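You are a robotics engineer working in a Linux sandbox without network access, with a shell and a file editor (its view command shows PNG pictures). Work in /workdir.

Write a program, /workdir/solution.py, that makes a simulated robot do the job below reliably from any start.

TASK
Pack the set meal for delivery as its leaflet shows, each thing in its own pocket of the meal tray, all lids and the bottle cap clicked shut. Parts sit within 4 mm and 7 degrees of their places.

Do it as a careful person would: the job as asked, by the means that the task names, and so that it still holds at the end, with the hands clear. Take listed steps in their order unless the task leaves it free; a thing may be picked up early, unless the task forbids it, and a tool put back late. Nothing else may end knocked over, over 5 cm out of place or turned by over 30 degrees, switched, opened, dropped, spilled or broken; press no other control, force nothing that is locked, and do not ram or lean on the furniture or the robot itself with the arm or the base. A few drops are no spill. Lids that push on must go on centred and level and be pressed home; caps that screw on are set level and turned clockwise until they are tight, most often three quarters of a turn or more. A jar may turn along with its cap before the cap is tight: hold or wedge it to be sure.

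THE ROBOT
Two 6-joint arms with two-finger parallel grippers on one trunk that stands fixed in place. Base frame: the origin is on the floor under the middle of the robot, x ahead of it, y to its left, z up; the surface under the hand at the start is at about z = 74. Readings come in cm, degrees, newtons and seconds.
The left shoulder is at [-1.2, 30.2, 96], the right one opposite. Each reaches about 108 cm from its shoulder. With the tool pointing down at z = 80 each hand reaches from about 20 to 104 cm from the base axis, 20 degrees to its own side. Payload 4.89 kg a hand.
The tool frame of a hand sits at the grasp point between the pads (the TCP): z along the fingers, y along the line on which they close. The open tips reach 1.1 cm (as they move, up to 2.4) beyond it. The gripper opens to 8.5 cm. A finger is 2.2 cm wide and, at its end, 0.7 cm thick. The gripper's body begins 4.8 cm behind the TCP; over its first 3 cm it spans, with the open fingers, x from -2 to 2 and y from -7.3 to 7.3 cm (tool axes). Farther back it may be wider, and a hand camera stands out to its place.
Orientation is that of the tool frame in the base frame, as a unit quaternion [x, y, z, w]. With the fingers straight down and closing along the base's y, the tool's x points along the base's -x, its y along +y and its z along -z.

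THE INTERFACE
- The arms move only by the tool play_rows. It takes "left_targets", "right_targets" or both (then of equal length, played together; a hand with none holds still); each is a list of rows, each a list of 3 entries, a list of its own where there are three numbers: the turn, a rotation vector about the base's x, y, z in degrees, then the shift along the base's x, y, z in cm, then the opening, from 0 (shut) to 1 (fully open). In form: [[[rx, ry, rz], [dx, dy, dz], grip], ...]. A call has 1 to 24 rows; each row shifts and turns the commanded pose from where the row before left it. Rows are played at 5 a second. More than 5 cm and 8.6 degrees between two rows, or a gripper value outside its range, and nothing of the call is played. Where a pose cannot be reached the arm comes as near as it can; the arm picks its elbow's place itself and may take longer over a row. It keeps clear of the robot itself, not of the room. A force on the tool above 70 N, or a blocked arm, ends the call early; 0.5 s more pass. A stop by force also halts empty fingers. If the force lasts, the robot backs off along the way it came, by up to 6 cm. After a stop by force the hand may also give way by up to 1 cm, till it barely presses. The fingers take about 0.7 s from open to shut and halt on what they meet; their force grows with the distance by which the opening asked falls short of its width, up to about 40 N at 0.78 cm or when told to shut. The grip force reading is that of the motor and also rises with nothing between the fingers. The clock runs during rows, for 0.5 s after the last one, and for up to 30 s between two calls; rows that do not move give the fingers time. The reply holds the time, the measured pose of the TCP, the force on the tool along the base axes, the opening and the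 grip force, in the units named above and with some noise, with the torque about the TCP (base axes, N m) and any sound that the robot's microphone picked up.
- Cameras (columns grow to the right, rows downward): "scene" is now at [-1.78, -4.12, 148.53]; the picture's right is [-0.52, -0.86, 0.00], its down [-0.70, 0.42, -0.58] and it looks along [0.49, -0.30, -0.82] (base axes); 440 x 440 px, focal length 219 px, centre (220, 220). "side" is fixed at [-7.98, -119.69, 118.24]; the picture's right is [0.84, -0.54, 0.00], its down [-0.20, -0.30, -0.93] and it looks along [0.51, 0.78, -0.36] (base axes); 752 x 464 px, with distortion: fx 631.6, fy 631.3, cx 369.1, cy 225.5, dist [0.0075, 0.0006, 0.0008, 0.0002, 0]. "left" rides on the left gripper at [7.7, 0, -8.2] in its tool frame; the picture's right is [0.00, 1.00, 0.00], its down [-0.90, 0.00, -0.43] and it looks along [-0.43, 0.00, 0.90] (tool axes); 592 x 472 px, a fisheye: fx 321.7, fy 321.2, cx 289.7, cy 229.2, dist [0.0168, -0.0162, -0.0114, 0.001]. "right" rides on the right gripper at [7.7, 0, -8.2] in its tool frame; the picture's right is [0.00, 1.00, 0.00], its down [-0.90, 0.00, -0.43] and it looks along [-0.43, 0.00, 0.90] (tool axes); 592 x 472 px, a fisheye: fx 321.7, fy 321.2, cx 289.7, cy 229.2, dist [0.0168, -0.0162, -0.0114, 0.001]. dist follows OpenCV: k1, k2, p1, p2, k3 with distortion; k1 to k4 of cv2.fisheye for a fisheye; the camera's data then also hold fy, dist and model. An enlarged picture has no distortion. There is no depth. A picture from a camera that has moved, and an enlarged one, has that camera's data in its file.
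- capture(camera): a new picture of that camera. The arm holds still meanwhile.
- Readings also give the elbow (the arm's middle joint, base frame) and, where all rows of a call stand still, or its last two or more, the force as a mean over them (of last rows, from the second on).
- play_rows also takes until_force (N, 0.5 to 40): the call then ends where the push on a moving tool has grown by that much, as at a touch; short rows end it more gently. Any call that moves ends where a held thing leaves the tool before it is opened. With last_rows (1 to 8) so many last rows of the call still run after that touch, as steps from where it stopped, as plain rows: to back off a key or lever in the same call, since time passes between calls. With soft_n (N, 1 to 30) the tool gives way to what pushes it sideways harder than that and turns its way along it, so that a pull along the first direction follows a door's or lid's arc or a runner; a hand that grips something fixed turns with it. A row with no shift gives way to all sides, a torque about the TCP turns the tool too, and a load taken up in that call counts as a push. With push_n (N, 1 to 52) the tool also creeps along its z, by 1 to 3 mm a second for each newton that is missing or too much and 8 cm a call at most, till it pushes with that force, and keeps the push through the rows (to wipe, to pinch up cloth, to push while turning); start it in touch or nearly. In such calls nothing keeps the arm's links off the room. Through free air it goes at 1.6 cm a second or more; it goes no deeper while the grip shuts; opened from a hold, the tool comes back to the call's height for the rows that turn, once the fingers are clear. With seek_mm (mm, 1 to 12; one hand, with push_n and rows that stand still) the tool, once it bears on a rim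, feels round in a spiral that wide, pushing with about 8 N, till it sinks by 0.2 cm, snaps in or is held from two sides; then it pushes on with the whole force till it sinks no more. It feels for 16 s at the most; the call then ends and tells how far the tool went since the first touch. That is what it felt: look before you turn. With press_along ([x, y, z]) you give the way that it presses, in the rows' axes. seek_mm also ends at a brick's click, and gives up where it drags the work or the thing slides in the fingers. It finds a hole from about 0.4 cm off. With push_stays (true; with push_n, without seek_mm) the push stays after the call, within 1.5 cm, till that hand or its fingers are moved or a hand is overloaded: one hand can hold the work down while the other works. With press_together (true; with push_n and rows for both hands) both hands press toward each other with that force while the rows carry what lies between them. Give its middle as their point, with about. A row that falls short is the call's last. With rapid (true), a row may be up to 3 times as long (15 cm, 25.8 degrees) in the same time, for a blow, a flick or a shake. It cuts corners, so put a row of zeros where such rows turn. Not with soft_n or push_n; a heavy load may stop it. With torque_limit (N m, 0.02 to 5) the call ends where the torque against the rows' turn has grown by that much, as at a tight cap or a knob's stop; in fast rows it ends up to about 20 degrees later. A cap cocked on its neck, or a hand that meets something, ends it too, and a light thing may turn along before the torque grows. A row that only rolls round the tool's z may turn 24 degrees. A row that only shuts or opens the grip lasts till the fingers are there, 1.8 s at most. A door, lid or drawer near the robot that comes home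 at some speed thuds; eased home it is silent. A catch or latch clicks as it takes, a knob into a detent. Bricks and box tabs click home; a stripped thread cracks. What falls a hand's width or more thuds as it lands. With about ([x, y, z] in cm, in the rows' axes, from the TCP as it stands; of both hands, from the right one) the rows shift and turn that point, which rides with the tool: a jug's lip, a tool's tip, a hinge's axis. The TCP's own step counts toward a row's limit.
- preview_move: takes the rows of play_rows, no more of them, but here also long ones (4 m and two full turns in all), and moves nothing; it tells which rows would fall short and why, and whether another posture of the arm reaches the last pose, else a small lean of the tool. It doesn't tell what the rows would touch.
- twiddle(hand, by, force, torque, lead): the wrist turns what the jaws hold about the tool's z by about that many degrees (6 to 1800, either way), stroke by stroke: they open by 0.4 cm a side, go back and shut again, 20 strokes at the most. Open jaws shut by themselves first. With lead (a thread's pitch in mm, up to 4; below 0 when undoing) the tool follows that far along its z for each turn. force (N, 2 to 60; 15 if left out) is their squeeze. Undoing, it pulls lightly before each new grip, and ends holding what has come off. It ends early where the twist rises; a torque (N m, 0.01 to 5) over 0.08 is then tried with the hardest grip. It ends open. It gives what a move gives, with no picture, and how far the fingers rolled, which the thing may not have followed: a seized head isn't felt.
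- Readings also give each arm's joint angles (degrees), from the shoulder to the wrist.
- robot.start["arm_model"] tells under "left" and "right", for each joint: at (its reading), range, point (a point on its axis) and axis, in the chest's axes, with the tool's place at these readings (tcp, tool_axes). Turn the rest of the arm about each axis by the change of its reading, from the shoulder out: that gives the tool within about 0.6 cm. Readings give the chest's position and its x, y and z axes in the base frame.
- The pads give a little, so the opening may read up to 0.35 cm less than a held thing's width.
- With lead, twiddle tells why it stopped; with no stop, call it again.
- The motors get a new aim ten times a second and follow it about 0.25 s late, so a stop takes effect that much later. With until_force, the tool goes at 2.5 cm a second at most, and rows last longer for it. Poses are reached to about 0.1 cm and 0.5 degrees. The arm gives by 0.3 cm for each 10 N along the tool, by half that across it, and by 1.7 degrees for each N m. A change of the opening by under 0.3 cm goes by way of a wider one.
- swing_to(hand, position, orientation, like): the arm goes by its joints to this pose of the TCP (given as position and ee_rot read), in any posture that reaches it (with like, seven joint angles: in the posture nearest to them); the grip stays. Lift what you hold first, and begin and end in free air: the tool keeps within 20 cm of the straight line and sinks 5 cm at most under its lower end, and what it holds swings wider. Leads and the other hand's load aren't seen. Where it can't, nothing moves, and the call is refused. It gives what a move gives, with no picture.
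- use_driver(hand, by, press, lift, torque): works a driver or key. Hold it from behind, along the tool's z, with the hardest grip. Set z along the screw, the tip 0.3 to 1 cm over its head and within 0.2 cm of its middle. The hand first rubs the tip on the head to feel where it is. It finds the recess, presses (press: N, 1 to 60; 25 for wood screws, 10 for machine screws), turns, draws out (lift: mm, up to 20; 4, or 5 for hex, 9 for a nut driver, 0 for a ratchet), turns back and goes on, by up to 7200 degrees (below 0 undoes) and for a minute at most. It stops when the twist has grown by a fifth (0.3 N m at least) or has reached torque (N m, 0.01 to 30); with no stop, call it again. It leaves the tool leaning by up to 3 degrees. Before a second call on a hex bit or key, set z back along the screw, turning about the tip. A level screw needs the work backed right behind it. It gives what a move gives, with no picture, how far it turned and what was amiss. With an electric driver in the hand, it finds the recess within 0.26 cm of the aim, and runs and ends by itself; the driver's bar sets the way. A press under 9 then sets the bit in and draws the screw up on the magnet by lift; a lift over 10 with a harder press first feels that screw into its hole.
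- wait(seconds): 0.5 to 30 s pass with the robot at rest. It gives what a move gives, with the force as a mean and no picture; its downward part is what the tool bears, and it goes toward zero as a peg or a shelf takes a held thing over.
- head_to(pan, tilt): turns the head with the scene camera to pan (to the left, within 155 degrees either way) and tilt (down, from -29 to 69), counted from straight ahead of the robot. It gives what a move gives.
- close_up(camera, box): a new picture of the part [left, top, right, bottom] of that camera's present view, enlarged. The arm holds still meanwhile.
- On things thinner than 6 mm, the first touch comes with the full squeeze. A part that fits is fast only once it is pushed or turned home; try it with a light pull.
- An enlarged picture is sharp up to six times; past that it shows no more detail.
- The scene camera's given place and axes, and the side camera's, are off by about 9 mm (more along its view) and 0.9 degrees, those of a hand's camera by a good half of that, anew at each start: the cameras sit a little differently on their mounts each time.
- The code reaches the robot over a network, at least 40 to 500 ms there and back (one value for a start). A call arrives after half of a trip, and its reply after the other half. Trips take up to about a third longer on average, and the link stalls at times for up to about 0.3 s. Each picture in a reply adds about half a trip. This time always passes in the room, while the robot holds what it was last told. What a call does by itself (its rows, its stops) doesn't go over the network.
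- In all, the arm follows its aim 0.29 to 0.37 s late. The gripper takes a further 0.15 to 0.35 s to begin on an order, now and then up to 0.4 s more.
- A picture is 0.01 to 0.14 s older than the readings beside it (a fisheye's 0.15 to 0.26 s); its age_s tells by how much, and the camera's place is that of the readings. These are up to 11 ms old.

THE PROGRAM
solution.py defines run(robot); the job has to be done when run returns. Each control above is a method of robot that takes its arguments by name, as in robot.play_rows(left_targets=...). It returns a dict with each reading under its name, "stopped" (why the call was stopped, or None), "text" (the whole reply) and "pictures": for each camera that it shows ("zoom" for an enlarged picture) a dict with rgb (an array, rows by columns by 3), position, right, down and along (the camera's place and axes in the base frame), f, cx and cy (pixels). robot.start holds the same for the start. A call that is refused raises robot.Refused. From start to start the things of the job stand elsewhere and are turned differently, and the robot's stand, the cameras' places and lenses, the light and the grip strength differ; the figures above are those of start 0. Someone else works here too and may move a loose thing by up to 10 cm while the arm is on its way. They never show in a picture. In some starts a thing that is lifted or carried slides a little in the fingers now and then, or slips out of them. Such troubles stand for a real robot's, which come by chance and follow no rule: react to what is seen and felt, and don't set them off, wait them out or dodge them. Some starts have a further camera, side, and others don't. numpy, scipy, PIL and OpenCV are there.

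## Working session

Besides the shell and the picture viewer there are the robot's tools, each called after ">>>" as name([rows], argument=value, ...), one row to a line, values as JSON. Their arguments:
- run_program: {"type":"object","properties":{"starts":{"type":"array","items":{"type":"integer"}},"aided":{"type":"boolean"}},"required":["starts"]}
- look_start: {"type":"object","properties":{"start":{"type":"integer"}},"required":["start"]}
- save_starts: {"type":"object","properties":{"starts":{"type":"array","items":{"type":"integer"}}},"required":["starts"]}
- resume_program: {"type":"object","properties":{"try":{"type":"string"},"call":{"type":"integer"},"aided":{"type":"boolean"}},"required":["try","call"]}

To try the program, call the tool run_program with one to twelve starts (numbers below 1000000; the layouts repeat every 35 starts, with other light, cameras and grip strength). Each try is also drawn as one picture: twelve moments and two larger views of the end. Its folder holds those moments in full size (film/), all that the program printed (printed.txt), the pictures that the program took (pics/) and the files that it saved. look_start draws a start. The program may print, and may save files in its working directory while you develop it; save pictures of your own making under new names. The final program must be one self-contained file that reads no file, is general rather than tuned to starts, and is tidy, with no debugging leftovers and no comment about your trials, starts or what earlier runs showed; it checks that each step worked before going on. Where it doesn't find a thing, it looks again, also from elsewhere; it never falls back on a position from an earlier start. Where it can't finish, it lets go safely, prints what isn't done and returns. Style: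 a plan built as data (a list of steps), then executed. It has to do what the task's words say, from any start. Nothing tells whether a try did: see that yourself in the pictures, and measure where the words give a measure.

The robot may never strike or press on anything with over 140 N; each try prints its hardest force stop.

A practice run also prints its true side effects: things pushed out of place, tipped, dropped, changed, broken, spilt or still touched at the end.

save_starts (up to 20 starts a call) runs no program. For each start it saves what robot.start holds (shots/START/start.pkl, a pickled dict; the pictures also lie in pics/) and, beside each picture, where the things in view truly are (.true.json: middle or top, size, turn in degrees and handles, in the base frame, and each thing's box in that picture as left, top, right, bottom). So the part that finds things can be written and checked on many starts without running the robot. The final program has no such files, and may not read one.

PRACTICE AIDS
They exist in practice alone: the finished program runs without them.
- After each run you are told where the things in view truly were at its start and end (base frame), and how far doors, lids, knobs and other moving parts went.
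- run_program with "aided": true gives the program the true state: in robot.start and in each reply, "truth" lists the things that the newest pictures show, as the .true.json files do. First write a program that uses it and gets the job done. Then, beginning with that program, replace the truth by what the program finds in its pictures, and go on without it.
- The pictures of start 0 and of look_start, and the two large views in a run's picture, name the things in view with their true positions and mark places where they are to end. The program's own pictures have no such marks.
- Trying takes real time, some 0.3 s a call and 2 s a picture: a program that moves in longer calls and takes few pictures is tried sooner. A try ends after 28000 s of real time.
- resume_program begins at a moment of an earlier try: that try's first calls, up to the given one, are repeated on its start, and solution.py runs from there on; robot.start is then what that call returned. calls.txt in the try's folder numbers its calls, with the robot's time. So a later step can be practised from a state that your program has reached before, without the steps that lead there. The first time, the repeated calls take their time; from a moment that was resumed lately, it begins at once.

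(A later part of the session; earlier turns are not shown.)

```bash
cd /workdir && sed -n 330,600p src/h_work.py; cat src/z_bar.py src/z_dbg.py
```

```text
        def short():
            return arm.pose.place[2] - floor

        def home():
            return self.link.clicks > clicks if step.onto else short() < 0.25

        hover = goal.raised(kind.sink + 0.3)
        arm.follow([goal.at_height(arm.pose.place[2]), hover], 2.0, 0)
        arm.settle(hover, 0.05)
        felt('hover', arm, goal)  #dbg
        arm.lower(floor - 0.5, min(12.0, 65 / kind.length), 0.25)
        felt('lowered', arm, goal)  #dbg
        if short() > kind.sink - 0.3 and kind.length < 7:
            arm.play([STILL] * 2, push_n=15.0, seek_mm=3.0, press_along=[0, 0, -1])
            felt('sought', arm, goal)  #dbg
        if (home() or short() > -0.2) and short() < kind.sink - 0.3:
            for force in (20.0, 32.0) if step.onto else (10.0,):
                if not home():
                    arm.lower(floor - 0.3 - 0.03 * force, force, 0.2)
                    felt('pressed', arm, goal)  #dbg
            if home() or abs(short()) < (0.2 if step.onto else 0.3 if kind.length > 7 else 0.45):
                return True
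        arm.follow([arm.pose.at_height(floor + kind.sink + 1.0)], 1.0, 0)
        return False

    def release(self, arm, gap, rise):
        """Opens the fingers by this gap on each side and draws the hand straight up."""
        arm.load = None
        arm.set_opening(min(arm.width + 2 * gap, FULL_OPENING))
        arm.follow([arm.within_reach(arm.pose.raised(rise))], 1.5, 2)

    def place(self, arm, step):
        clicks, gripped = self.link.clicks, arm.load.pose
        for nudge in NUDGES:
            goal = self.aim(arm, step, nudge)
            if goal and self.insert(arm, step, goal):
                break
        else:
            print(f"{step}: it would not go home, and is gripped anew")
            return self.move_nearer(arm, self.room.seat(step))
        seat, deep = self.room.seat(step), arm.pose.place[2] < goal.place[2] + 0.25
        # A long thing that seems to have slid in the fingers can feel deep enough with one end still on the rim.
        least = CLOSE_FIT if seat.kind.length > 7 and length(arm.load.pose.place - gripped.place) > 0.3 else LEAST_FIT
        self.release(arm, RELEASE_GAP, look_rise(seat.kind))
        seen = fit_standing(arm.look(), seat, 0.8, 6.0)
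        tag('placed', seat, seen)  #dbg
        if not (self.link.clicks > clicks if step.onto else deep and seen.score > least):
            raise Missing(f"the {step.kind} may not be in its place", seat.kind, seat.xy, True)
        self.room.done.append(step)

    def touch_down(self, arm, stops):
        """Lowers the load onto the table, at the first of these places, and returns it as it then stands."""
        load, stop = arm.load, next(stops, None)
        if not stop:
            raise Trouble(f"there is no free place for the {load.kind.name}")
        goal = stop.pose @ load.pose.inverse()
        note('  set down at', stop.xy, stop.yaw)  #dbg
        self.travel(arm, goal.raised(2.0))
        arm.lower(goal.place[2] - 1.0, 4.0, 0.25)
        felt('set down', arm, goal)  #dbg
        return stop

    def set_down(self, arm, stops):
        stop = self.touch_down(arm, stops)
        self.release(arm, 0.7, look_rise(stop.kind))
        return stop

    def tip_over(self, arm, seat):
        """Gives a bar a quarter turn: leans it over its edge on the table, and draws the fingers out from under it."""
        room, arm.load = self.room, tipped(arm.load)

        def handy(stop):
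            outward = (stop.pose @ arm.load.pose.inverse()).axes[:2, 2] @ heading(bearing(stop.xy - arm.base[:2]))
            return outward > 0.5 and best_grasp(room, self.arms, stop, seat)

        stop = self.touch_down(arm, filter(handy, stopovers(room, arm, arm.load, arm.pose.place[:2], seat)))
        self.release(arm, RELEASE_GAP, 0.1)
        note('  tipped F', arm.force, arm.pose.place); arm.look()  #dbg
        arm.follow([arm.pose.shifted(-7.0 * arm.pose.axes[:, 2])], 1.0)
        arm.look()  #dbg
        room.loose.append(stop)

    def let_go(self, arm, seat):
        """Frees the hand after a mishap: a load goes onto the table nearby, and the fingers leave what they touch."""
        with suppress(Trouble):
            if arm.load:
                self.set_down(arm, stopovers(self.room, arm, arm.load, arm.pose.place[:2], seat))
                return
        with suppress(Trouble):
            if arm.load:
                arm.lower(TABLE, 4.0, 0.5)
            self.release(arm, 0.5, 6.0)

    @contextmanager
    def carrying(self, arm, seat):
        """Whatever goes wrong with a load leaves the hand free and the thing to be looked for."""
        try:
            yield
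        except Missing:
            raise
        except MISHAPS as trouble:
            note('!!', trouble, arm.pose.place, arm.width)  #dbg
            behind = 0 if arm.load else 7.0 * arm.course
            self.let_go(arm, seat)
            raise Missing(str(trouble), seat.kind, arm.pose.place[:2] - behind, True) from trouble

    def move_nearer(self, arm, seat):
        """Leaves the load on the table where one grasp will do to pack it."""
        stops = stopovers(self.room, arm, arm.load, arm.pose.place[:2], seat)
        handy = (stop for stop in stops if best_grasp(self.room, self.arms, stop, seat))
        self.room.loose.append(self.set_down(arm, handy))

    def make_way(self, thing):
        """Slides a thing that no grasp reaches to where one does or, failing that, takes its nearest neighbour away."""
        room, rim = self.room, thing.hull()[:, :2]
        slide = best_slide(room, self.arms, thing)
        if slide:
            return self.slide(thing, *slide)
        near = [other for other in room.loose if other is not thing and other.gap(rim).min() < NEIGHBOURHOOD]
        grasps = (best_grasp(room, self.arms, other) for other in sorted(near, key=lambda other: other.gap(rim).min()))
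        grasp = next(filter(None, grasps), None)
        if not grasp:
            raise OutOfReach(f"the {thing.kind.name} is out of reach")
        arm, seat = grasp.arm, room.seat(room.steps_for(grasp.thing.kind)[0])
        note('== clear', seat.kind.name, 'from', thing.kind.name)  #dbg
        if self.pick(grasp, False):
            with self.carrying(arm, seat):
                stops = stopovers(room, arm, arm.load, grasp.thing.xy, seat)
                room.loose.append(self.set_down(arm, (stop for stop in stops if stop.gap(rim).min() > NEIGHBOURHOOD)))

    def locate(self, kind, centre, enough):
        """The pose of a fallen thing, or None. It is looked for about the place, then wherever it may have got to."""
        room, known, sights = self.room, list(self.room.loose), []

        def examine(place):
            sights.append(find_fallen(self.look_round(place), kind, place, known + room.packed))
            return sights[-1][1] > enough

        if not examine(centre) and not (sights[0][1] > LEAST_SURENESS and examine(sights[0][0].place[:2])):
            views = self.search(centre, ROLLING_RANGE, strict=True)
            standing = [thing.xy for thing in room.loose if thing.kind is kind and thing not in known]
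            room.loose = known
            note('  strays', [s.round(1).tolist() for s in standing + room.strays(views, kind, centre)])  #dbg
            halves = room.tray.to_base(np.outer((-0.25, 0.25), (TRAY_SIZE[0], 0)))
            places = room.strays(views, kind, centre)[:3] + [half for half in halves if length(half - centre) < 25]
            any(examine(place) for place in standing + sorted(places, key=lambda place: length(place - centre)))
        pose, sureness = max(sights, key=lambda sight: sight[1])
        return pose if sureness > LEAST_SURENESS else None

    def rescue(self, kind, pose, seat):
        """Stands a fallen thing on the table, or brings it one move nearer to that; returns where it is then."""
        room, arms = self.room, self.arms
        grasp = rescue_grasp(room, arms, kind, pose) or rescue_grasp(room, arms, *as_it_rests(kind, pose))
        if not grasp:
            raise Missing(f"the {kind.name} has fallen where it cannot be gripped", kind, pose.place[:2], True)
        arm, goal, load, opening = grasp
        note('  rescue', arm.hand, goal.place, 'yaw %.0f lean %.0f roll %.2f' % (goal.yaw, goal.lean, goal.axes[2, 1]), load.span, opening, 'AS IT RESTS' * (load.kind is not kind))  #dbg

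        def useful(stop):
            rest = stop.pose @ (goal @ load.pose).inverse() @ pose
            return best_grasp(room, arms, stop, seat) if rest.axes[2, 2] > 0.9 else rescue_grasp(room, arms, kind, rest)

        above = goal.shifted(-look_rise(kind) * goal.axes[:, 2])
        self.travel(arm, arm.within_reach(above.raised(3.0)))
        arm.opening = opening
        arm.follow([above], rest=4)
        arm.look()  #dbg
        if arm.feel(goal, 5.0, 0.3):
            arm.follow([arm.pose.raised(0.1)])
        arm.set_opening(0.0)
        felt('rescued w %.2f' % arm.width, arm, goal)  #dbg
        with self.carrying(arm, seat):
            if abs(arm.width - load.span) > 0.6:
                raise Trouble(f"the fallen {kind.name} was not gripped")
            arm.load = Load(load.kind, arm.pose.inverse() @ goal @ load.pose, arm.width)
            arm.follow([arm.pose.raised(2.5)], 0.8, 0)
            arm.look()  #dbg
            return self.set_down(arm, filter(useful, stopovers(room, arm, arm.load, arm.pose.place[:2], seat))).xy

    def recover(self, kind, centre, enough):
        """Finds a thing that has fallen, and moves it till it is seen to stand on the table or to sit in its place."""
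        room, step = self.room, self.room.steps_for(kind)[0]
        for _ in range(5):
            pose = self.locate(kind, centre, enough)
            if not pose:
                return
            if is_seated(pose, room.seat(step)):
                return room.done.append(step)
            on_table = pose.place[2] < TABLE + 0.5 and room.tray.gap(pose.place[:2]) > 0
            if on_table and pose.axes[2, 2] > np.cos(np.radians(8)):
                return room.loose.append(Thing(kind, pose.place[:2], float(bearing(pose.axes[:2, 0])), TABLE))
            centre, enough = self.rescue(kind, pose, room.seat(step)), LEAST_SURENESS

    def attempt(self, step, wary):
        """Packs the step's thing or, if no single grasp will do for that, turns it or moves it to a better place."""
        room, seat = self.room, self.room.seat(step)
        things = [thing for thing in room.loose if thing.kind is seat.kind]
        direct = [grasp for grasp in (best_grasp(room, self.arms, thing, seat) for thing in things) if grasp]
        grasps = direct or [grasp for grasp in (best_grasp(room, self.arms, thing) for thing in things) if grasp]
        if not grasps:
            return self.make_way(things[0])
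        grasp = min(grasps, key=lambda grasp: grasp.cost + 0.3 * (grasp.arm not in self.out))
        arm = grasp.arm
        note('==', step, 'RELAY' * (not direct), arm.hand, 'lean %.0f' % grasp.pose.lean, 'turn %.0f' % grasp.pose.yaw, grasp.pose.place, 'cost %.2f' % grasp.cost, 't', self.link.reading['time_s'])  #dbg
        if self.pick(grasp, wary):
            with self.carrying(arm, seat):
                if self.may_have_rolled(seat.kind) and (grasp.thing.blank or arm.width < grasp.span - 0.12):
                    self.tip_over(arm, seat)
                elif direct:
                    self.place(arm, step)
                else:
                    self.move_nearer(arm, seat)

    def carry_out(self, step):
        """Tries a step till it is done. A lost thing is looked for where it was last, and then everywhere."""
        room, kind, lost = self.room, KINDS[step.kind], None
        deadline = self.link.reading["time_s"] + STEP_TIME
        for count in range(TRIES):
            try:
                if lost and lost.kind in self.lacking() and (lost.fallen or count > 1):
                    self.recover(lost.kind, lost.xy, max(1.0 - 0.1 * count, LEAST_SURENESS))
                    if step in room.done:
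                        return
                if lost and lost.kind in self.lacking():
                    self.search(lost.xy, NEARBY)
                lost = None
                if all(thing.kind is not kind for thing in room.loose):
                    self.search(room.tray.xy, WORK_RADIUS)
                if all(thing.kind is not kind for thing in room.loose):
                    raise Missing(f"the {step.kind} is not in sight", kind, self.falls.get(kind, room.tray.xy), True)
                self.attempt(step, count == 0)
            except MISHAPS as trouble:
                print(f"{step}: {trouble}")
                note('!!', trouble)  #dbg
                if isinstance(trouble, OutOfReach):
                    return
                lost = trouble if isinstance(trouble, Missing) else lost
                if lost and lost.fallen:
                    self.falls[lost.kind] = lost.xy
            if step in room.done or self.link.reading["time_s"] > deadline:
                return

    def work_through(self, plan):
        """Carries out the steps that are still to do, but presses no lid onto a thing that is not packed."""
        for step in plan:
            if step not in self.room.done and (not step.onto or Step(step.onto) in self.room.done):
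                self.carry_out(step)


def run(robot):
    packer = Packer(robot)
    try:
        packer.survey()
        packer.work_through(PLAN)
        if len(packer.room.done) < len(PLAN):
            packer.room.loose.clear()
            packer.work_through(PLAN)
        for arm in list(packer.out):
            packer.park(arm)
    except MISHAPS as trouble:
        print(f"Stopped: {trouble}")
    left = [str(step) for step in PLAN if not packer.room or step not in packer.room.done]
    print("Not done: " + ", ".join(left) if left else "The meal is packed.")


# practice only: lays things on their sides on purpose, to exercise the recovery
_wt, _aim = Packer.work_through, Packer.aim
LEFT = {'roll': 1, 'seaweed': 1, 'cutlery': 1}
def work_through(self, plan):
    _wt(self, [s for s in PLAN if s.kind in LEFT])
    note('DONE', [str(s) for s in self.room.done]); print(LOG[-1])
    self.room.done[:] = list(PLAN)
def aim(self, arm, step, nudge):
    if LEFT.get(step.kind, 0) <= 0: return _aim(self, arm, step, nudge)
    LEFT[step.kind] -= 1
    if step.kind != 'seaweed':
        self.tip_over(arm, self.room.seat(step)); t = self.room.loose.pop()
        raise Missing('LAID ' + step.kind, t.kind, t.xy, True)
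    arm.follow([arm.within_reach(arm.pose.raised(4.0))])
    stop = next(stopovers(self.room, arm, arm.load, self.room.tray.xy, self.room.seat(step)))
    goal = Pose.of(lift3(stop.xy, TABLE + 5.5), arm.pose.yaw, 62)
    if not arm.reaches(goal) or self.room.clearance(arm, goal, 6.0) < 0.5:
        goal = Pose.of(goal.place, bearing(stop.xy - arm.base[:2]), goal.lean)
    goal = Pose.of(goal.place, goal.yaw - 90)
    self.travel(arm, arm.within_reach(Pose(goal.place, goal.axes @ turn3('x', 50 * (1 if (goal.axes @ turn3('x', 50))[:2, 2] @ heading(goal.yaw + 90) > 0 else -1)))))
    arm.load = None; arm.set_opening(min(arm.width + 2.0, 8.5)); arm.follow([arm.pose.shifted(-6 * arm.pose.axes[:, 2])]); arm.course = np.zeros(2)
    raise Missing('LAID ' + step.kind, stop.kind, stop.xy, True)
Packer.work_through, Packer.aim = work_through, aim


import pickle, time
np.set_printoptions(precision=2, suppress=True, linewidth=200)
LOG, SHOTS, STATE = [], [], {}
NM = {'kimchi cup':'kimchi','pickled radish cup':'radish','spinach cup':'spinach','braised bean cup':'beans','carrot salad cup':'carrot','rice tub':'rice','rolled omelette tub':'omelette','foil rice roll':'roll','yoghurt drink':'yoghurt','soy sauce bottle':'soy','seaweed packet':'seaweed','cutlery box':'cutlery','round lid':'cup lid'}
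def note(*a):
    LOG.append(' '.join(str(round(x, 2)) if isinstance(x, float) else str(x) for x in a))
def odd(r, arguments):
    STATE['calls'] = STATE.get('calls', 0) + 1
    extra = [l[:260] for l in r['text'].split('\n') if l.strip() and not l.startswith(('left_', 'right_', 'chest', 'head', 'time_s', 'truth')) and 'joints allow a turn' not in l]
    extra = [l for l in extra if not l.startswith('stopped in')]
    if extra or (r['stopped'] and 'as much as was asked' not in r['stopped']): note('     >', r['time_s'], (r['stopped'] or '').replace('the force on the tool changed by as much as was asked', 'touch').split('; the commanded')[0], extra)
def keep(arm, reply):
    picture = reply['pictures'][arm.hand]
    SHOTS.append(dict(hand=arm.hand, pic={k: v for k, v in picture.items() if k != 'rgb'}, jpg=cv2.imencode('.jpg', picture['rgb'], [cv2.IMWRITE_JPEG_QUALITY, 97, cv2.IMWRITE_JPEG_SAMPLING_FACTOR, cv2.IMWRITE_JPEG_SAMPLING_FACTOR_444])[1],
                      place=arm.pose.place, axes=arm.pose.axes, width=arm.width, mount=arm.mount, cast=arm.cast, tags=[], truth=reply.get('truth'), t=arm.link.reading['time_s']))
def plain(t): return dict(kind=t.kind.name, xy=t.xy.copy(), yaw=t.yaw, foot=t.foot, score=t.score)
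def tag_held(view, kind, pose, firm, score, slid, better):
    T = view.tool.inverse()
    d = lambda p, q: np.r_[(T @ q).place - (T @ p).place, Rotation.from_matrix((T @ q).axes @ (T @ p).axes.T).as_rotvec(degrees=True)]
    note('  held #%d' % (len(SHOTS) - 1), d(pose, firm), round(score, 2), 'slid', d(pose, slid), round(better, 2), 'w', view.opening, 'SLID' * (better > SLID_GAIN * score + 0.02))
    if not SHOTS: return
    SHOTS[-1]['tags'].append(('held', kind.name, (pose.place, pose.axes), (firm.place, firm.axes), (slid.place, slid.axes)))
    for t in SHOTS[-1]['truth'] or []:
        if NM.get(t['name']) == kind.name and length(np.array(t['centre']) - pose.place) < 6:
            note('      truth held', (np.array(t['centre']) - pose.carry(np.array([0, 0, kind.height / 2]))) @ view.tool.axes, 'tilt', t['tilt'])
def tag(what, *a):
    n = len(SHOTS) - 1
    SHOTS[-1]['tags'].append((what, plain(a[0]), plain(a[1])))
    more = ''
    for t in SHOTS[-1]['truth'] or []:
        if length(np.array(t['centre'][:2]) - a[1].xy) < 1.5 and NM.get(t['name']) == a[1].kind.name:
            more = '| truth %s %s tilt %s z %s' % (np.array(t['centre'][:2]) - a[1].xy, round(wrap(t['yaw'] - a[1].yaw, 90), 1) if a[1].kind.width else '', t['tilt'], t['foot_top_z'][0])
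    note(' ', what, '#%d' % n, a[1].xy, a[1].xy - a[0].xy, round(a[1].yaw - a[0].yaw, 2), 'fit', round(a[1].score, 2), more)
def tag_fallen(kind, n, centre, known, fits, lying, match):
    P = lambda p: (p.place, p.axes)
    if not SHOTS: return
    SHOTS[-1]['tags'].append(('fallen', kind.name, n, centre, [plain(t) for t in known], [(a, b, P(p)) for a, b, p in fits], lying and P(lying), match))
    tilt = lambda p: round(float(np.degrees(np.arccos(np.clip(p.axes[2, 2], -1, 1)))))
    mid = lambda p: p.carry(np.array([0, 0, kind.height / 2]))
    note('  fallen #%d' % (len(SHOTS) - 1), kind.name, 'about', centre, [(round(float(a / max(b, 1e-6)), 2), round(b, 2), mid(p).round(1).tolist(), tilt(p)) for a, b, p in fits[:2]], lying and ('lying', round(match, 2), mid(lying).round(1).tolist(), tilt(lying)))
    for s in SHOTS[-n:]:
        T = [t for t in s['truth'] or [] if NM.get(t['name']) == kind.name and length(np.array(t['centre'][:2]) - centre) < 20 and all(length(k.xy - t['centre'][:2]) > 1 for k in known if k.kind is kind)]
        if T: note('      truth', [(t['centre'], t['tilt'], t['yaw']) for t in T]); break
def felt(what, arm, goal):
    r = arm.link.reading
    note('  ' + what, (arm.pose.place - goal.place), 'yaw %.2f' % wrap(arm.pose.yaw - goal.yaw), 'F', arm.force, 'T', r[arm.hand + '_wrist_torque'], 'clicks', arm.link.clicks)
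def dump_room(packer):
    r = packer.room
    STATE['room'] = dict(tray=(r.tray.xy, r.tray.yaw), centre=r.grid.centre, heights=r.heights, depth=r.depth, loose=[plain(t) for t in r.loose], n=len(SHOTS),
                         mounts={a.hand: a.mount for a in packer.arms}, casts={a.hand: a.cast for a in packer.arms}, cal={a.hand: a.calibrated for a in packer.arms})
_run = run
def run(robot):
    t0 = time.time(); c0 = time.process_time()
    try:
        _run(robot)
    except Exception:
        import traceback; note(traceback.format_exc()); print(traceback.format_exc()[-600:])
    finally:
        note('real %.0f s cpu %.0f s, %d pictures, %d calls' % (time.time() - t0, time.process_time() - c0, len(SHOTS), STATE.get('calls', 0)))
        open('log.txt', 'w').write('\n'.join(LOG) + '\n')
        pickle.dump(dict(shots=SHOTS, **STATE), open('shots.pkl', 'wb'))
        print(LOG[-1], 'troubles', sum(l.startswith('!!') for l in LOG))
```

```bash
cd /workdir && cat src/d_find2.py; sed -n 150,305p src/d_find.py
```

```text
# ---------------------------------------------------------------- things that have fallen

FALL_RADIUS = 13.0
LEAST_SURENESS = 0.6
ON_ITS_SIDE = turn3("x", 90)


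def turned_about(point, pose, turn):
    """The pose after a turn about a point, both given in its own frame."""
    return pose @ Pose(point - turn @ point, turn)


class Block:
    """Layers one above another: what several views agree on in the space over a part of the table."""
    RISE = 0.3

    def __init__(self, views, centre, half):
        self.grid = Grid(centre, half, 0.25)
        layers = [Layer(views, self.grid, TABLE + self.RISE * k) for k in range(42)]
        self.edges = np.array([cv2.GaussianBlur(layer.edges, (0, 0), 0.7) for layer in layers])
        self.colours = np.array([layer.colours for layer in layers])
        self.seen = np.array([layer.seen for layer in layers])

    def index(self, poses, points):
        points = poses.place[:, None] + points @ poses.axes.swapaxes(1, 2)
        levels = np.round((points[..., 2] - TABLE) / self.RISE).astype(int)
        return np.clip(levels, 0, len(self.seen) - 1), *self.grid.index(points[..., :2])

    def matcher(self, kind, lying):
        """A function that tells how well a thing's faces, or its sides, fit in each of many poses (0 to 1)."""
        parts = []
        for face in kind.sides if lying else kind.faces:
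            def own(flat, face=face):
                return lift3(flat, face.out) @ ON_ITS_SIDE + (0, 0, face.z) if lying else lift3(flat, face.z)

            rim, normals = outline(face.length, face.width, step=(face.length + face.width) / 14)
            margin = 0.25 * (face.width or face.length)
            coloured = colour_match(self.colours, face.colour) * self.seen
            parts.append((face, coloured, own(rim), own(rim + normals @ turn2(90)) - own(rim),
                          own(0.6 * rim[::2]), own((rim + margin * normals)[1::2])))

        def match(poses):
            score = 1.0
            for face, coloured, rim, tangents, core, halo in parts:
                double = -heading(2 * bearing(tangents @ poses.axes.swapaxes(1, 2)))
                crisp = np.maximum((self.edges[self.index(poses, rim)] * double).sum(2).mean(1), 0)
                inner, outer = (coloured[self.index(poses, points)].mean(1) for points in (core, halo))
                blob = np.maximum(inner - 0.5 * face.apart * outer, 0.03)
                score *= crisp if kind.see_through else crisp ** face.crisp * blob ** (1 - face.crisp)
            return score ** (1 / len(parts))
        return match


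def possible(kind, poses, known):
    """For each pose, whether a thing could rest so: not steeply high up, not inside another, not as a known one."""
    middle, upness = poses.place + poses.axes @ kind.middle, np.abs(poses.axes[..., 2, 2])
    lowest = (poses.place[..., 2, None] + poses.axes[..., 2, :] @ kind.corners()[::2].T).min(-1) - TABLE
    free = (lowest > -0.6) & np.where(upness < 0.4, bool(kind.sides), (upness > 0.82) | (lowest < TRAY_TOP + 0.6))
    underside = middle[..., 2] - min(kind.height, kind.narrow) / 2
    for thing in known:
        free &= (thing.gap(middle[..., :2]) > -0.4) | (underside > thing.top - 1.0)
        if thing.kind is kind:
            free &= length(poses.place - thing.pose.place) > 1.5
    return free


def guess_poses(block, kind, lying, known):
    """The likeliest poses of a thing that may lean any way and rest at any height, with their matches, best first."""
    random, match = np.random.default_rng(0), block.matcher(kind, lying)
    rest, middle = (ON_ITS_SIDE, kind.middle) if lying else (np.eye(3), np.array([0, 0, kind.faces[0].z]))
    lowest = TABLE + (kind.narrow / 2 if lying else middle[2]) - 0.3
    steepest = 0.83 if kind.see_through else 0.4 if lying and kind.slender else 0.7
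    tipping = np.degrees(np.arcsin(np.minimum(4.5 / np.array([kind.narrow, kind.length]), steepest)))
    tipping[0] *= not kind.rounded
    low = np.r_[block.grid.centre - FALL_RADIUS, lowest, -180, -tipping[::-1]]
    high = np.r_[block.grid.centre + FALL_RADIUS, lowest + 5.5, 180, tipping[::-1]]

    def poses_of(x):
        axes = Rotation.from_euler("ZYX", x[:, 3:], degrees=True).as_matrix() @ rest
        return Pose(x[:, :3] - axes @ middle, axes)

    def scores_of(x):
        poses = poses_of(x)
        return match(poses) * possible(kind, poses, known)

    def best_of(x):
        x = np.clip(x, low, high)
        return x[np.arange(len(x)), scores_of(x.reshape(-1, 6)).reshape(len(x), -1).argmax(1)]

    guesses = np.vstack([best_of(random.uniform(low, high, (20, 1500, 6))) for _ in range(20)])
    scale = np.r_[0.8, 0.8, 0.8, 60 / kind.length, tipping[::-1] / 3]
    for spread in np.geomspace(1.0, 0.12, 10):
        jitter = random.normal(size=(len(guesses), 60, 6)) * spread * scale
        jitter[:, 0] = 0
        guesses = best_of(guesses[:, None] + jitter)
    scores, found = scores_of(guesses), []
    for _ in range(16):
        best = scores.argmax()
        found.append((poses_of(guesses)[best], scores[best]))
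        scores[length(guesses[:, :3] - guesses[best, :3]) < 0.7] = -1
    return found


def polish(views, kind, pose):
    """Lays a thing's rings onto the edges in all views, letting it shift and lean any way; returns pose and fit."""
    pivot = pose.carry(np.array([0, 0, kind.faces[0].z]))
    shifts = 0.4 * np.eye(6)[:3]
    turns = np.hstack([np.zeros((3, 3)), pose.axes.T])[[not kind.rounded, True, kind.width > 0]]
    for freedoms in (shifts,) if pose.axes[2, 2] > 0.8 else (2 * shifts, 12 * turns, shifts):
        pose, _ = fit_thing(views, kind, pose, freedoms, pivot, scopes=(1.0,))
    for _ in range(2):
        pose, fit = fit_thing(views, kind, pose, np.vstack([shifts, 5 * turns]), pivot, scopes=())
    return pose, fit


def find_fallen(views, kind, centre, known):
    """The likeliest pose of a thing that has fallen about this place, and how sure that is (1 for a clear sight)."""
    block = Block(views, centre, FALL_RADIUS + kind.length / 2)
    known = [thing for thing in known if thing.gap(centre) < 1.5 * FALL_RADIUS]
    guesses, fits = guess_poses(block, kind, False, known), []
    lying = guess_poses(block, kind, True, known)[:3] if kind.sides else []
    if not kind.slender:
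        guesses += [(turned_about(kind.middle, pose, turn), match)
                    for pose, match in lying for turn in turn3("y", range(0, 360, 45))]
    for guess, match in guesses:
        pose, fit = polish(views, kind, guess)
        slope = wrap(np.degrees(np.arccos(pose.axes[2, 2].clip(-1, 1))), 90)
        if kind.rounded and any(thing.gap(pose.place[:2]) < 0 for thing in known):
            fit *= 0.6  # its soft outline is easily mimicked by what lies below
        if possible(kind, pose, known):
            fits.append((fit * match * np.exp(-(slope / (14 * kind.length)) ** 2), fit, pose))
    _, fit, pose = max(fits, key=lambda fit: fit[0], default=(0, 0, None))
    tag_fallen(kind, len(views), centre, known, sorted(fits, key=lambda f: -f[0]), *(lying[0] if lying else (None, 0)))  #dbg
    if kind.slender and fit / CLEAR_FIT < lying[0][1] / CLEAR_MATCH:
        return lying[0][0], lying[0][1] / CLEAR_MATCH
    if pose and shows_hollow(views, kind, pose):
        pose = turned_about(kind.middle, pose, turn3("x", 180))
    if pose and kind.sides and kind.lettering and pose.axes[2, 1] > 0.6:
        either_way = [turned_about(kind.middle, pose, turn) for turn in turn3("y", (0, 180))]
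        pose = max(either_way, key=lambda way: sum(lettering_ripple(view, kind, way) for view in views))
    return pose, fit / CLEAR_FIT
class Trace:
    """A thing's rings as one view should show them: points, pixels, outward normals in the picture, and shading."""

    def __init__(self, view, kind, pose):
        eye, parts = pose.inverse().carry(view.place), []
        for ring in kind.rings:
            points, normals = outline(ring.length, ring.width, ring.corner + 0.1, 0.15)
            if ring.bulge:
                fan = heading(np.arange(3, 360, 6))
                points = np.vstack([points, np.sign(fan) * (ring.length / 2, ring.width / 2)])
                normals = np.vstack([normals, fan])
            points, normals = lift3(points, ring.z), lift3(normals, 0.0)
            facing = (normals * (eye - points)).sum(1) / length(eye - points)
            above = eye[2] > ring.z
            keep = {"near": facing > 0.12, "far": above & (facing < 0.05 * ring.bulge), "all": above & (facing < 1)}
            keep = keep[ring.side]
            outward = np.cross(np.cross((0, 0, 1), normals), eye - points)
            points = points + ring.bulge * outward / length(outward)[:, None]
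            parts.append((points[keep], normals[keep], np.full(keep.sum(), ring.inside if above else -ring.inside)))
        points, normals, shading = (np.concatenate(part) for part in zip(*parts))
        pixels = view.project(pose.carry(points))
        along = view.project(pose.carry(points + 0.01 * np.cross((0, 0, 1), normals))) - pixels
        across = along[:, ::-1] * (1, -1) / length(along)[:, None]
        across *= np.sign(((view.project(pose.carry(points + 0.01 * normals)) - pixels) * across).sum(1))[:, None]
        seen = ndimage.map_coordinates(view.usable, pixels.T[::-1], order=0) > 0
        self.view = view
        self.points, self.pixels, self.across, self.shading = points[seen], pixels[seen], across[seen], shading[seen]

    def offsets(self, pose):
        """How many pixels outward each point would lie with the thing in another pose."""
        return ((self.view.project(pose.carry(self.points)) - self.pixels) * self.across).sum(1)

    def strength(self, steps):
        """How clear an edge of the right shading is (0 to 1), at these pixel steps along each normal."""
        lines = self.pixels[:, None] + self.across[:, None] * steps[:, None]
        along = self.across[:, None, ::-1] * (1, -1)
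        rgb = sum(self.view.read((lines + k * along).astype(np.float32), self.view.rgb)[0] for k in (-1.5, 0, 1.5)) / 3
        slope = ndimage.gaussian_filter1d(np.sqrt(rgb + 10), 1.6, axis=1, order=1) / (steps[1] - steps[0])
        outward = slope.sum(-1) / 3 ** 0.5
        strength = np.where(self.shading[:, None] == ANY, length(slope), -self.shading[:, None] * outward).clip(0)
        return strength / (strength + 0.55)


def moved(pose, twist, pivot):
    """The pose shifted by twist[:3] and turned by twist[3:] about a point."""
    turn = Rotation.from_rotvec(twist[3:], degrees=True).as_matrix()
    return Pose(turn @ (pose.place - pivot) + pivot + twist[:3], turn @ pose.axes)


def side_weights(across):
    """One row for each side of an outline that is in view: weights that average over its points."""
    side = np.round(bearing(across) / 90).astype(int) % 4 == np.arange(4)[:, None]
    side = side[side.sum(1) > 3]
    return side / side.sum(1, keepdims=True)


def fit_thing(views, kind, pose, freedoms, pivot=None, scopes=(1.0, 0.25)):
    """Lays a thing's rings onto the pictures' edges. Each freedom is the largest twist it may have been moved by.

    Returns its pose and how well the rings then lie on clear edges on all sides (0 to 1).
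    """
    freedoms, pivot = np.array(freedoms, float), pose.place if pivot is None else pivot
    amounts = np.zeros(len(freedoms))
    for scope in scopes + (0.0, 0.0):
        guess = moved(pose, amounts @ freedoms, pivot)
        traces = [trace for trace in (Trace(view, kind, guess) for view in views) if len(trace.pixels) > 12]
        if not traces:
            return pose, 0.0
        nudged = [moved(guess, 0.01 * twist, pivot) for twist in freedoms]
        effect = 100 * np.hstack([[trace.offsets(other) for other in nudged] for trace in traces]).T
        reach, sides = np.abs(effect).max(0) * scope, side_weights(np.vstack([trace.across for trace in traces]))
        steps = np.arange(-np.ceil(reach.sum()) - 4.5, np.ceil(reach.sum()) + 4.6, 0.5)
        strength = np.vstack([trace.strength(steps) for trace in traces])
        if scope:
            axes = [np.linspace(-scope, scope, 2 * int(min(np.ceil(r / 1.2), 20)) + 1) for r in reach]
            trials = np.stack(np.meshgrid(*axes), -1).reshape(-1, len(axes))
            some = np.searchsorted(np.cumsum(sides.mean(0)), np.arange(0.005, 1, 0.01))
            at = np.round((trials @ effect[some].T - steps[0]) * 2).astype(int)
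            fits = strength[some, at].mean(1) - 0.01 * ((amounts + trials) ** 2).sum(1)
            amounts = amounts + trials[fits.argmax()]
        else:
            at, clear = peak_along(strength[:, 5:-5])
            offsets = steps[5] + at / 2
            change = least_squares(lambda d: np.r_[clear * tamed((effect @ d - offsets) / 0.5), 0.5 * (amounts + d)],
                                   np.zeros(len(amounts))).x
            amounts = amounts + change
    shares = sides @ (clear * np.exp(-(effect @ change - offsets) ** 2))
    return moved(pose, amounts @ freedoms, pivot), float(np.exp(np.log(shares + 0.01).mean()))


def fit_standing(view, thing, shift, turn):
    """The thing as this view shows it, if it stands within `shift` and `turn` of where it is believed to be."""
    kind = thing.kind
    if TABLE < thing.foot < TABLE + TRAY_TOP:
        kind = replace(kind, rings=[ring for ring in kind.rings if ring.z > kind.sink])
    step = min(shift, 1.0)
    freedoms = [(step, 0, 0, 0, 0, 0), (0, step, 0, 0, 0, 0)] + [(0, 0, 0, 0, 0, turn)] * bool(kind.width)
    starts = Grid(np.zeros(2), shift - step, 1.6).xy.reshape(-1, 2) @ turn2(thing.yaw).T
    pose, score = max((fit_thing([view], kind, thing.pose.shifted(lift3(start, 0.0)), freedoms) for start in starts),
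                      key=lambda fit: fit[1])
    return replace(thing, xy=pose.place[:2], yaw=float(bearing(pose.axes[:2, 0])), score=score)


def fills_its_place(view, thing):
    """Whether the picture hides the table all along a thing, as it does unless the thing has been moved."""
    kind = thing.kind
    axis = np.outer(np.linspace(-0.46, 0.46, 24), (kind.faces[0].length, 0))
    bare, seen = view.sample(thing.pose.carry(lift3(axis, kind.faces[0].z))[None], bare_table(view).astype(np.float32))
    return kind.see_through or (thing.score > CLEAR_FIT and (bare * seen).sum() < 1.5)


def shows_hollow(views, kind, pose):
    """Whether a thing that is believed to be in this pose shows a dull inside where its top should be."""
    circles = np.multiply.outer((0.14, 0.41), kind.length * heading(np.arange(0, 360, 15)))
    circles = pose.carry(lift3(circles, kind.height))
    eyes = [pose.inverse().carry(view.place) for view in views]
    facing = [view for view, eye in zip(views, eyes) if eye[2] > 0.25 * length(eye)]
    reds = [np.median(view.sample(circles)[0] @ (1, -1, 0), 1).clip(1) for view in facing]
    return kind.hollow and 2 * sum(middle < 0.7 * rim for middle, rim in reds) > len(reds)


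def lettering_ripple(view, kind, pose):
    """How much the lightness ripples where a thing in this pose has its lettering; next to nothing on a blank face."""
    long, *borders = kind.lettering
    along = np.outer(np.arange(-long / 2, long / 2, 0.1), (1, 0, 0))
    rgb, seen = view.sample(pose.carry(np.linspace(*(along + (0, *border) for border in borders), 9)))
    light = np.log(rgb.sum(-1) + 36).mean(0)
    ripple = np.abs(light - ndimage.gaussian_filter1d(light, 3)) * seen.all(0)
    return float(np.median(ripple[np.abs(along[:, 0]) > 1.3]))


def fit_held(view, kind, pose):
    """The pose of a thing in the fingers, and its fit. It may have slid or tipped a little between the pads."""
    across, none = view.tool.axes[:, 1], np.zeros(3)
    pivot = view.tool.carry(np.array([0, 0, tip_reach(view.opening) - 0.6]))
    ahead, down = np.r_[np.cross(across, (0, 0, 1)), none], np.array([0, 0, -1.0, 0, 0, 0])
    aside, tip = np.r_[across, none], np.r_[none, across]
    turn = [(0, 0, 0, 0, 0, 2.0)] * bool(kind.width)
    firm, score = fit_thing([view], kind, pose, [0.4 * ahead, 0.3 * aside] + turn)

    def likeliest(starts, freedoms):
        fits = [fit_thing([view], kind, start, freedoms, pivot, scopes=(1.0,)) for start in starts]
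        return max(fits, key=lambda fit: fit[1] - 0.04 * length(fit[0].place - pose.place)
                   - 0.6 * length(fit[0].axes[:, 2] - pose.axes[:, 2]))[0]

    angles = range(-6, 7, 2) if kind.length > 7 else [0]
    twists = [drop * down + shift * ahead for drop in (-0.7, 0, 0.7, 1.4) for shift in (-1.6, -0.8, 0, 0.8, 1.6)]
    slid = likeliest([moved(pose, twist, pivot) for twist in twists + [angle * tip for angle in angles]],
                     [0.5 * ahead, 0.4 * down, 0.25 * aside])
    slid = likeliest([moved(slid, angle / 2 * tip, pivot) for angle in angles], [0.4 * ahead, 0.3 * down] + turn)
    all_ways = [0.5 * ahead, 0.3 * aside, 0.5 * down, 1.5 * tip] + turn
    slid, better = fit_thing([view], kind, slid, all_ways, pivot, scopes=())
    tag_held(view, kind, pose, firm, score, slid, better)  #dbg
    still_held = (slid.inverse() @ view.tool).carry(fingertips(view.opening))[:, 2].min() < kind.widest[1] - 0.15
    gain = SLID_GAIN + 0.3 * min(length(slid.place - firm.place), 1.0)
    return (slid, better) if still_held and better > gain * score + 0.02 else (firm, score)
```

```bash
cd /workdir && grep -n "ARM_BLEND\|def hand_shape" -A14 src/b_geom.py | sed -n 1,70p; ls runs/036_start27; cat runs/036_start27/printed.txt; cut -c1-260 runs/036_start27/log.txt | grep -v "^spotted" | sed -n 1,140p
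```

```text
192:def hand_shape(opening):
193-    """The hand as points and radii in the tool frame: the gripper's skin, then balls for its body and camera."""
194-    skin = np.vstack([box_points(low, high, 1.15 if high[2] > -1.5 else 2.2) for low, high in gripper_boxes(opening)])
195-    balls = np.array([(0, 0, -11, 4.8), (0, 0, -15, 4.8), (0, 0, -19, 4.8), (8.0, 0, -9.6, 3.0), (4.5, 0, -12, 3.0)])
196-    return np.vstack([skin, balls[:, :3]]), np.r_[np.zeros(len(skin)), balls[:, 3]]
197-
198-
199-# Weights that spread balls along the arm, from the elbow over the wrist's joints.
200:ARM_BLEND = np.vstack([np.linspace(np.eye(4)[k], np.eye(4)[k + 1], count + 1)[1:] for k, count in enumerate((8, 3, 2))])
calls.txt
film
film.png
log.txt
pics
printed.txt
shots.pkl
solution.py
roll into its pocket: LAID roll
seaweed into its pocket: LAID seaweed
cutlery into its pocket: LAID cutlery
DONE ['roll into its pocket', 'seaweed into its pocket', 'cutlery into its pocket']
The meal is packed.
real 782 s cpu 76 s, 53 pictures, 134 calls troubles 3
tray [ 43.9 -42. ] -88.0 0.47
calibrated right [ 45.81 -44.02] -87.81 [ 0.46  0.25 -0.31 -0.04  0.59  0.47] 0.92
== roll into its pocket  right lean 0 turn -180 [0.   0.   3.75] cost 0.56 t 77.5
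  pick #14 [ 28.82 -69.1 ] [ 0.01 -0.08] -0.54 fit 0.46 | truth [ 0.08 -0.  ] -0.1 tilt 0 z 74.0
  gripped 3.99 4.0 [-0.19  0.07  0.12] [-0.04  0.03 -0.  ]
  set down at [ 69.9 -94. ] 180.0
  set down [ 0.04  0.04 -0.91] yaw -0.27 F [-0.5 -0.9  2.5] T [0.02, -0.01, -0.02] clicks 0
  tipped F [ 0.04 -0.88  1.66] [ 69.99 -93.91  77.61]
!! LAID roll
  fallen #21 roll about [ 69.9 -94. ] [(0.81, 0.39, [69.9, -97.3, 75.9], 0), (0.8, 0.4, [69.9, -97.3, 75.9], 0)] None
      truth [([69.9, -97.3, 75.9], 0, 180.0)]
== roll into its pocket RELAY right lean 15 turn -192 [-5.14  0.07  3.96] cost 6.38 t 153.2
  pick #22 [ 69.83 -97.34] [-0.02 -0.03] -0.26 fit 0.4 | truth [0.07 0.04] 0.2 tilt 0 z 74.0
  gripped 4.0 4.0 [-0.24  0.07  0.17] [ 0.01  0.01 -0.1 ]
  set down at [ 65.9 -92. ] -90.0
  set down [ 0.08  0.03 -0.03] yaw -0.16 F [-0.5  0.2  0.7] T [-0.01, 0.04, 0.0] clicks 0
== roll into its pocket  right lean 0 turn 0 [0.   0.   3.75] cost 1.01 t 203.8
  pick #23 [ 65.86 -92.14] [-0.04 -0.14] -0.2 fit 0.5 | truth [0.04 0.04] 0.2 tilt 0 z 74.0
  gripped 4.01 4.0 [ 0.2  -0.02  0.17] [ 0.15  0.01 -0.08]
  held #24 [-0.02 -0.04 -0.    0.   -0.   -0.22] 0.64 slid [-0.08 -0.04  0.03  0.    0.04 -0.22] 0.66 w 4.01 
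      truth held [ 0.04 -0.02  0.01] tilt 0
  tray [ 0.04 -0.03] 0.05 1.0 285
  hover [-0.01  0.    1.49] yaw 0.09 F [-0.2 -0.7 -2. ] T [-0.02, 0.03, 0.01] clicks 0
  lowered [ 0.02 -0.05  0.  ] yaw 0.09 F [-0.6 -0.4  0.1] T [0.1, 0.03, 0.0] clicks 0
  placed #25 [ 40.12 -37.15] [-0.01 -0.08] -0.04 fit 0.55 | truth [0.08 0.05] -0.2 tilt 0 z 74.4
== seaweed into its pocket  right lean 0 turn -180 [0.   0.   4.39] cost 0.64 t 236.8
  pick #26 [ 28.74 -87.01] [0.18 0.01] -1.88 fit 0.52 | truth [0.06 0.01] -0.1 tilt 0 z 74.0
  ripple 0.011
  gripped 2.2 2.2 [0.14 0.   0.39] [ 0.06 -0.   -0.01]
!! LAID seaweed
  fallen #31 seaweed about [ 29.9 -60. ] [(0.43, 0.29, [31.8, -67.1, 76.3], 39), (0.45, 0.28, [32.7, -66.4, 76.2], 24)] ('lying', np.float64(0.64), [31.6, -67.1, 75.3], 82)
      truth [([31.6, -67.2, 75.1], 90, 110.0)]
  rescue right [ 31.44 -66.59  76.14] yaw -76 lean -14 roll 0.01 5.2 7.0 
  rescued w 5.17 [-0.03 -0.01  0.15] yaw -0.07 F [-0.07  0.45  3.26] T [-0.02, 0.08, -0.04] clicks 0
  set down at [ 31.9 -66. ] 120.0
  set down [-0.03 -0.08  0.28] yaw -0.22 F [0.2 0.2 0.9] T [0.0, 0.02, 0.01] clicks 0
  fallen #38 seaweed about [ 31.9 -66. ] [(0.64, 0.39, [31.5, -66.2, 76.2], 1), (0.73, 0.33, [31.7, -66.2, 76.2], 7)] ('lying', np.float64(0.39), [31.0, -65.9, 75.4], 114)
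      truth [([31.6, -66.2, 76.2], 180, -151.0)]
== seaweed into its pocket  right lean 0 turn -180 [0.   0.   4.39] cost 0.45 t 347.9
  pick #39 [ 31.54 -66.22] [ 0.03 -0.04] -0.91 fit 0.63 | truth [0.06 0.02] 0.7 tilt 180 z 74.0
  ripple 0.018
  gripped 2.22 2.2 [ 0.05 -0.04  0.41] [ 0.08  0.01 -0.07]
  held #40 [ 0.13  0.05  0.    0.    0.   -0.48] 0.59 slid [-1.73 -0.01 -1.28 -0.   -0.    0.16] 0.72 w 2.22 SLID
      truth held [ 0.01 -0.03  0.02] tilt 180
  tray [-0.04  0.03] -0.05 0.83 303
  hover [-0.01  0.02  1.51] yaw 0.23 F [ 0.3  0.6 -0.1] T [-0.01, 0.01, -0.01] clicks 0
  lowered [-0.05  0.02 -0.02] yaw 0.23 F [-0.8  0.9 11.2] T [0.0, 0.04, 0.0] clicks 0
  placed #41 [ 40.37 -56.71] [ 0.13 -0.08] -0.63 fit 0.55 | truth [-0.07  0.01] 0.4 tilt 180 z 74.4
== cutlery into its pocket  right lean 0 turn -180 [0.   0.   3.68] cost 3.04 t 391.8
  pick #42 [ 56.96 -74.48] [0.14 0.04] 0.04 fit 0.68 | truth [ 0.04 -0.02] -0.0 tilt 0 z 74.0
  ripple 0.043
  gripped 2.39 2.4 [ 0.18 -0.03  0.22] [-0.04 -0.01  0.02]
  set down at [ 57.9 -84. ] 180.0
     > 413.4  ['the right forearm leant on something, up to 44 N', 'hardest press of base, trunk or arm so far: 44 N']
  set down [ 0.03 -0.   -0.38] yaw -0.52 F [ 1.1  0.4 -0.4] T [0.03, -0.02, -0.01] clicks 0
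     > 414.7  ['the right forearm leant on something, up to 49 N', 'hardest press of base, trunk or arm so far: 49 N']
     > 416.1  ['the right forearm leant on something, up to 48 N', 'hardest press of base, trunk or arm so far: 49 N']
  tipped F [0.4  1.47 3.27] [ 57.96 -82.64  76.92]
     > 419.0  ['hardest press of base, trunk or arm so far: 49 N']
!! LAID cutlery
     > 425.0  ['hardest press of base, trunk or arm so far: 49 N']
     > 428.6  ['hardest press of base, trunk or arm so far: 49 N']
     > 430.4  ['hardest press of base, trunk or arm so far: 49 N']
     > 434.3  ['hardest press of base, trunk or arm so far: 49 N']
     > 438.2  ['hardest press of base, trunk or arm so far: 49 N']
     > 442.2  ['hardest press of base, trunk or arm so far: 49 N']
     > 446.1  ['hardest press of base, trunk or arm so far: 49 N']
  fallen #49 cutlery about [ 57.9 -84. ] [(0.84, 0.69, [57.9, -86.4, 75.0], 3), (0.77, 0.69, [57.9, -86.4, 75.0], 3)] None
      truth [([58.0, -86.3, 75.1], 0, 0.0)]
== cutlery into its pocket  right lean 22 turn 0 [0.5  0.   3.92] cost 3.47 t 446.1
     > 459.0  ['hardest press of base, trunk or arm so far: 49 N']
  pick #50 [ 57.96 -86.29] [0.06 0.12] 0.06 fit 0.63 | truth [ 0.04 -0.01] -0.4 tilt 0 z 74.0
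  ripple 0.045
     > 463.1  ['hardest press of base, trunk or arm so far: 49 N']
     > 464.8  ['hardest press of base, trunk or arm so far: 49 N']
  gripped 2.42 2.4 [ 0.12 -0.13  0.31] [ 0.05 -0.07 -0.03]
     > 470.5  ['hardest press of base, trunk or arm so far: 49 N']
     > 474.5  ['hardest press of base, trunk or arm so far: 49 N']
  held #51 [-0.13 -0.08 -0.05  0.07 -0.   -0.19] 0.58 slid [-0.16 -0.08 -0.03  0.06  0.79 -0.15] 0.58 w 2.42 
      truth held [-0.05 -0.02 -0.06] tilt 1
  tray [ 0.02 -0.04] 0.04 0.88 280
     > 476.8  ['hardest press of base, trunk or arm so far: 49 N']
     > 477.9  ['hardest press of base, trunk or arm so far: 49 N']
     > 478.9  ['hardest press of base, trunk or arm so far: 49 N']
  hover [-0.   -0.01  1.56] yaw 0.23 F [ 0.  -0.1 -0.1] T [-0.02, -0.02, -0.01] clicks 0
     > 481.4 stopped in row 9 (right hand): touch ['hardest press of base, trunk or arm so far: 49 N']
  lowered [ 0.02 -0.03  0.01] yaw 0.29 F [ 1.2 -0.9  0.7] T [-0.05, -0.06, 0.0] clicks 0
     > 482.8  ['hardest press of base, trunk or arm so far: 49 N']
     > 484.8  ['hardest press of base, trunk or arm so far: 49 N']
  placed #52 [ 35.29 -41.42] [0.02 0.05] 0.09 fit 0.46 | truth [0.01 0.02] -0.3 tilt 0 z 74.4
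DONE ['roll into its pocket', 'seaweed into its pocket', 'cutlery into its pocket']
     > 490.2  ['hardest press of base, trunk or arm so far: 49 N']
real 782 s cpu 76 s, 53 pictures, 134 calls
```

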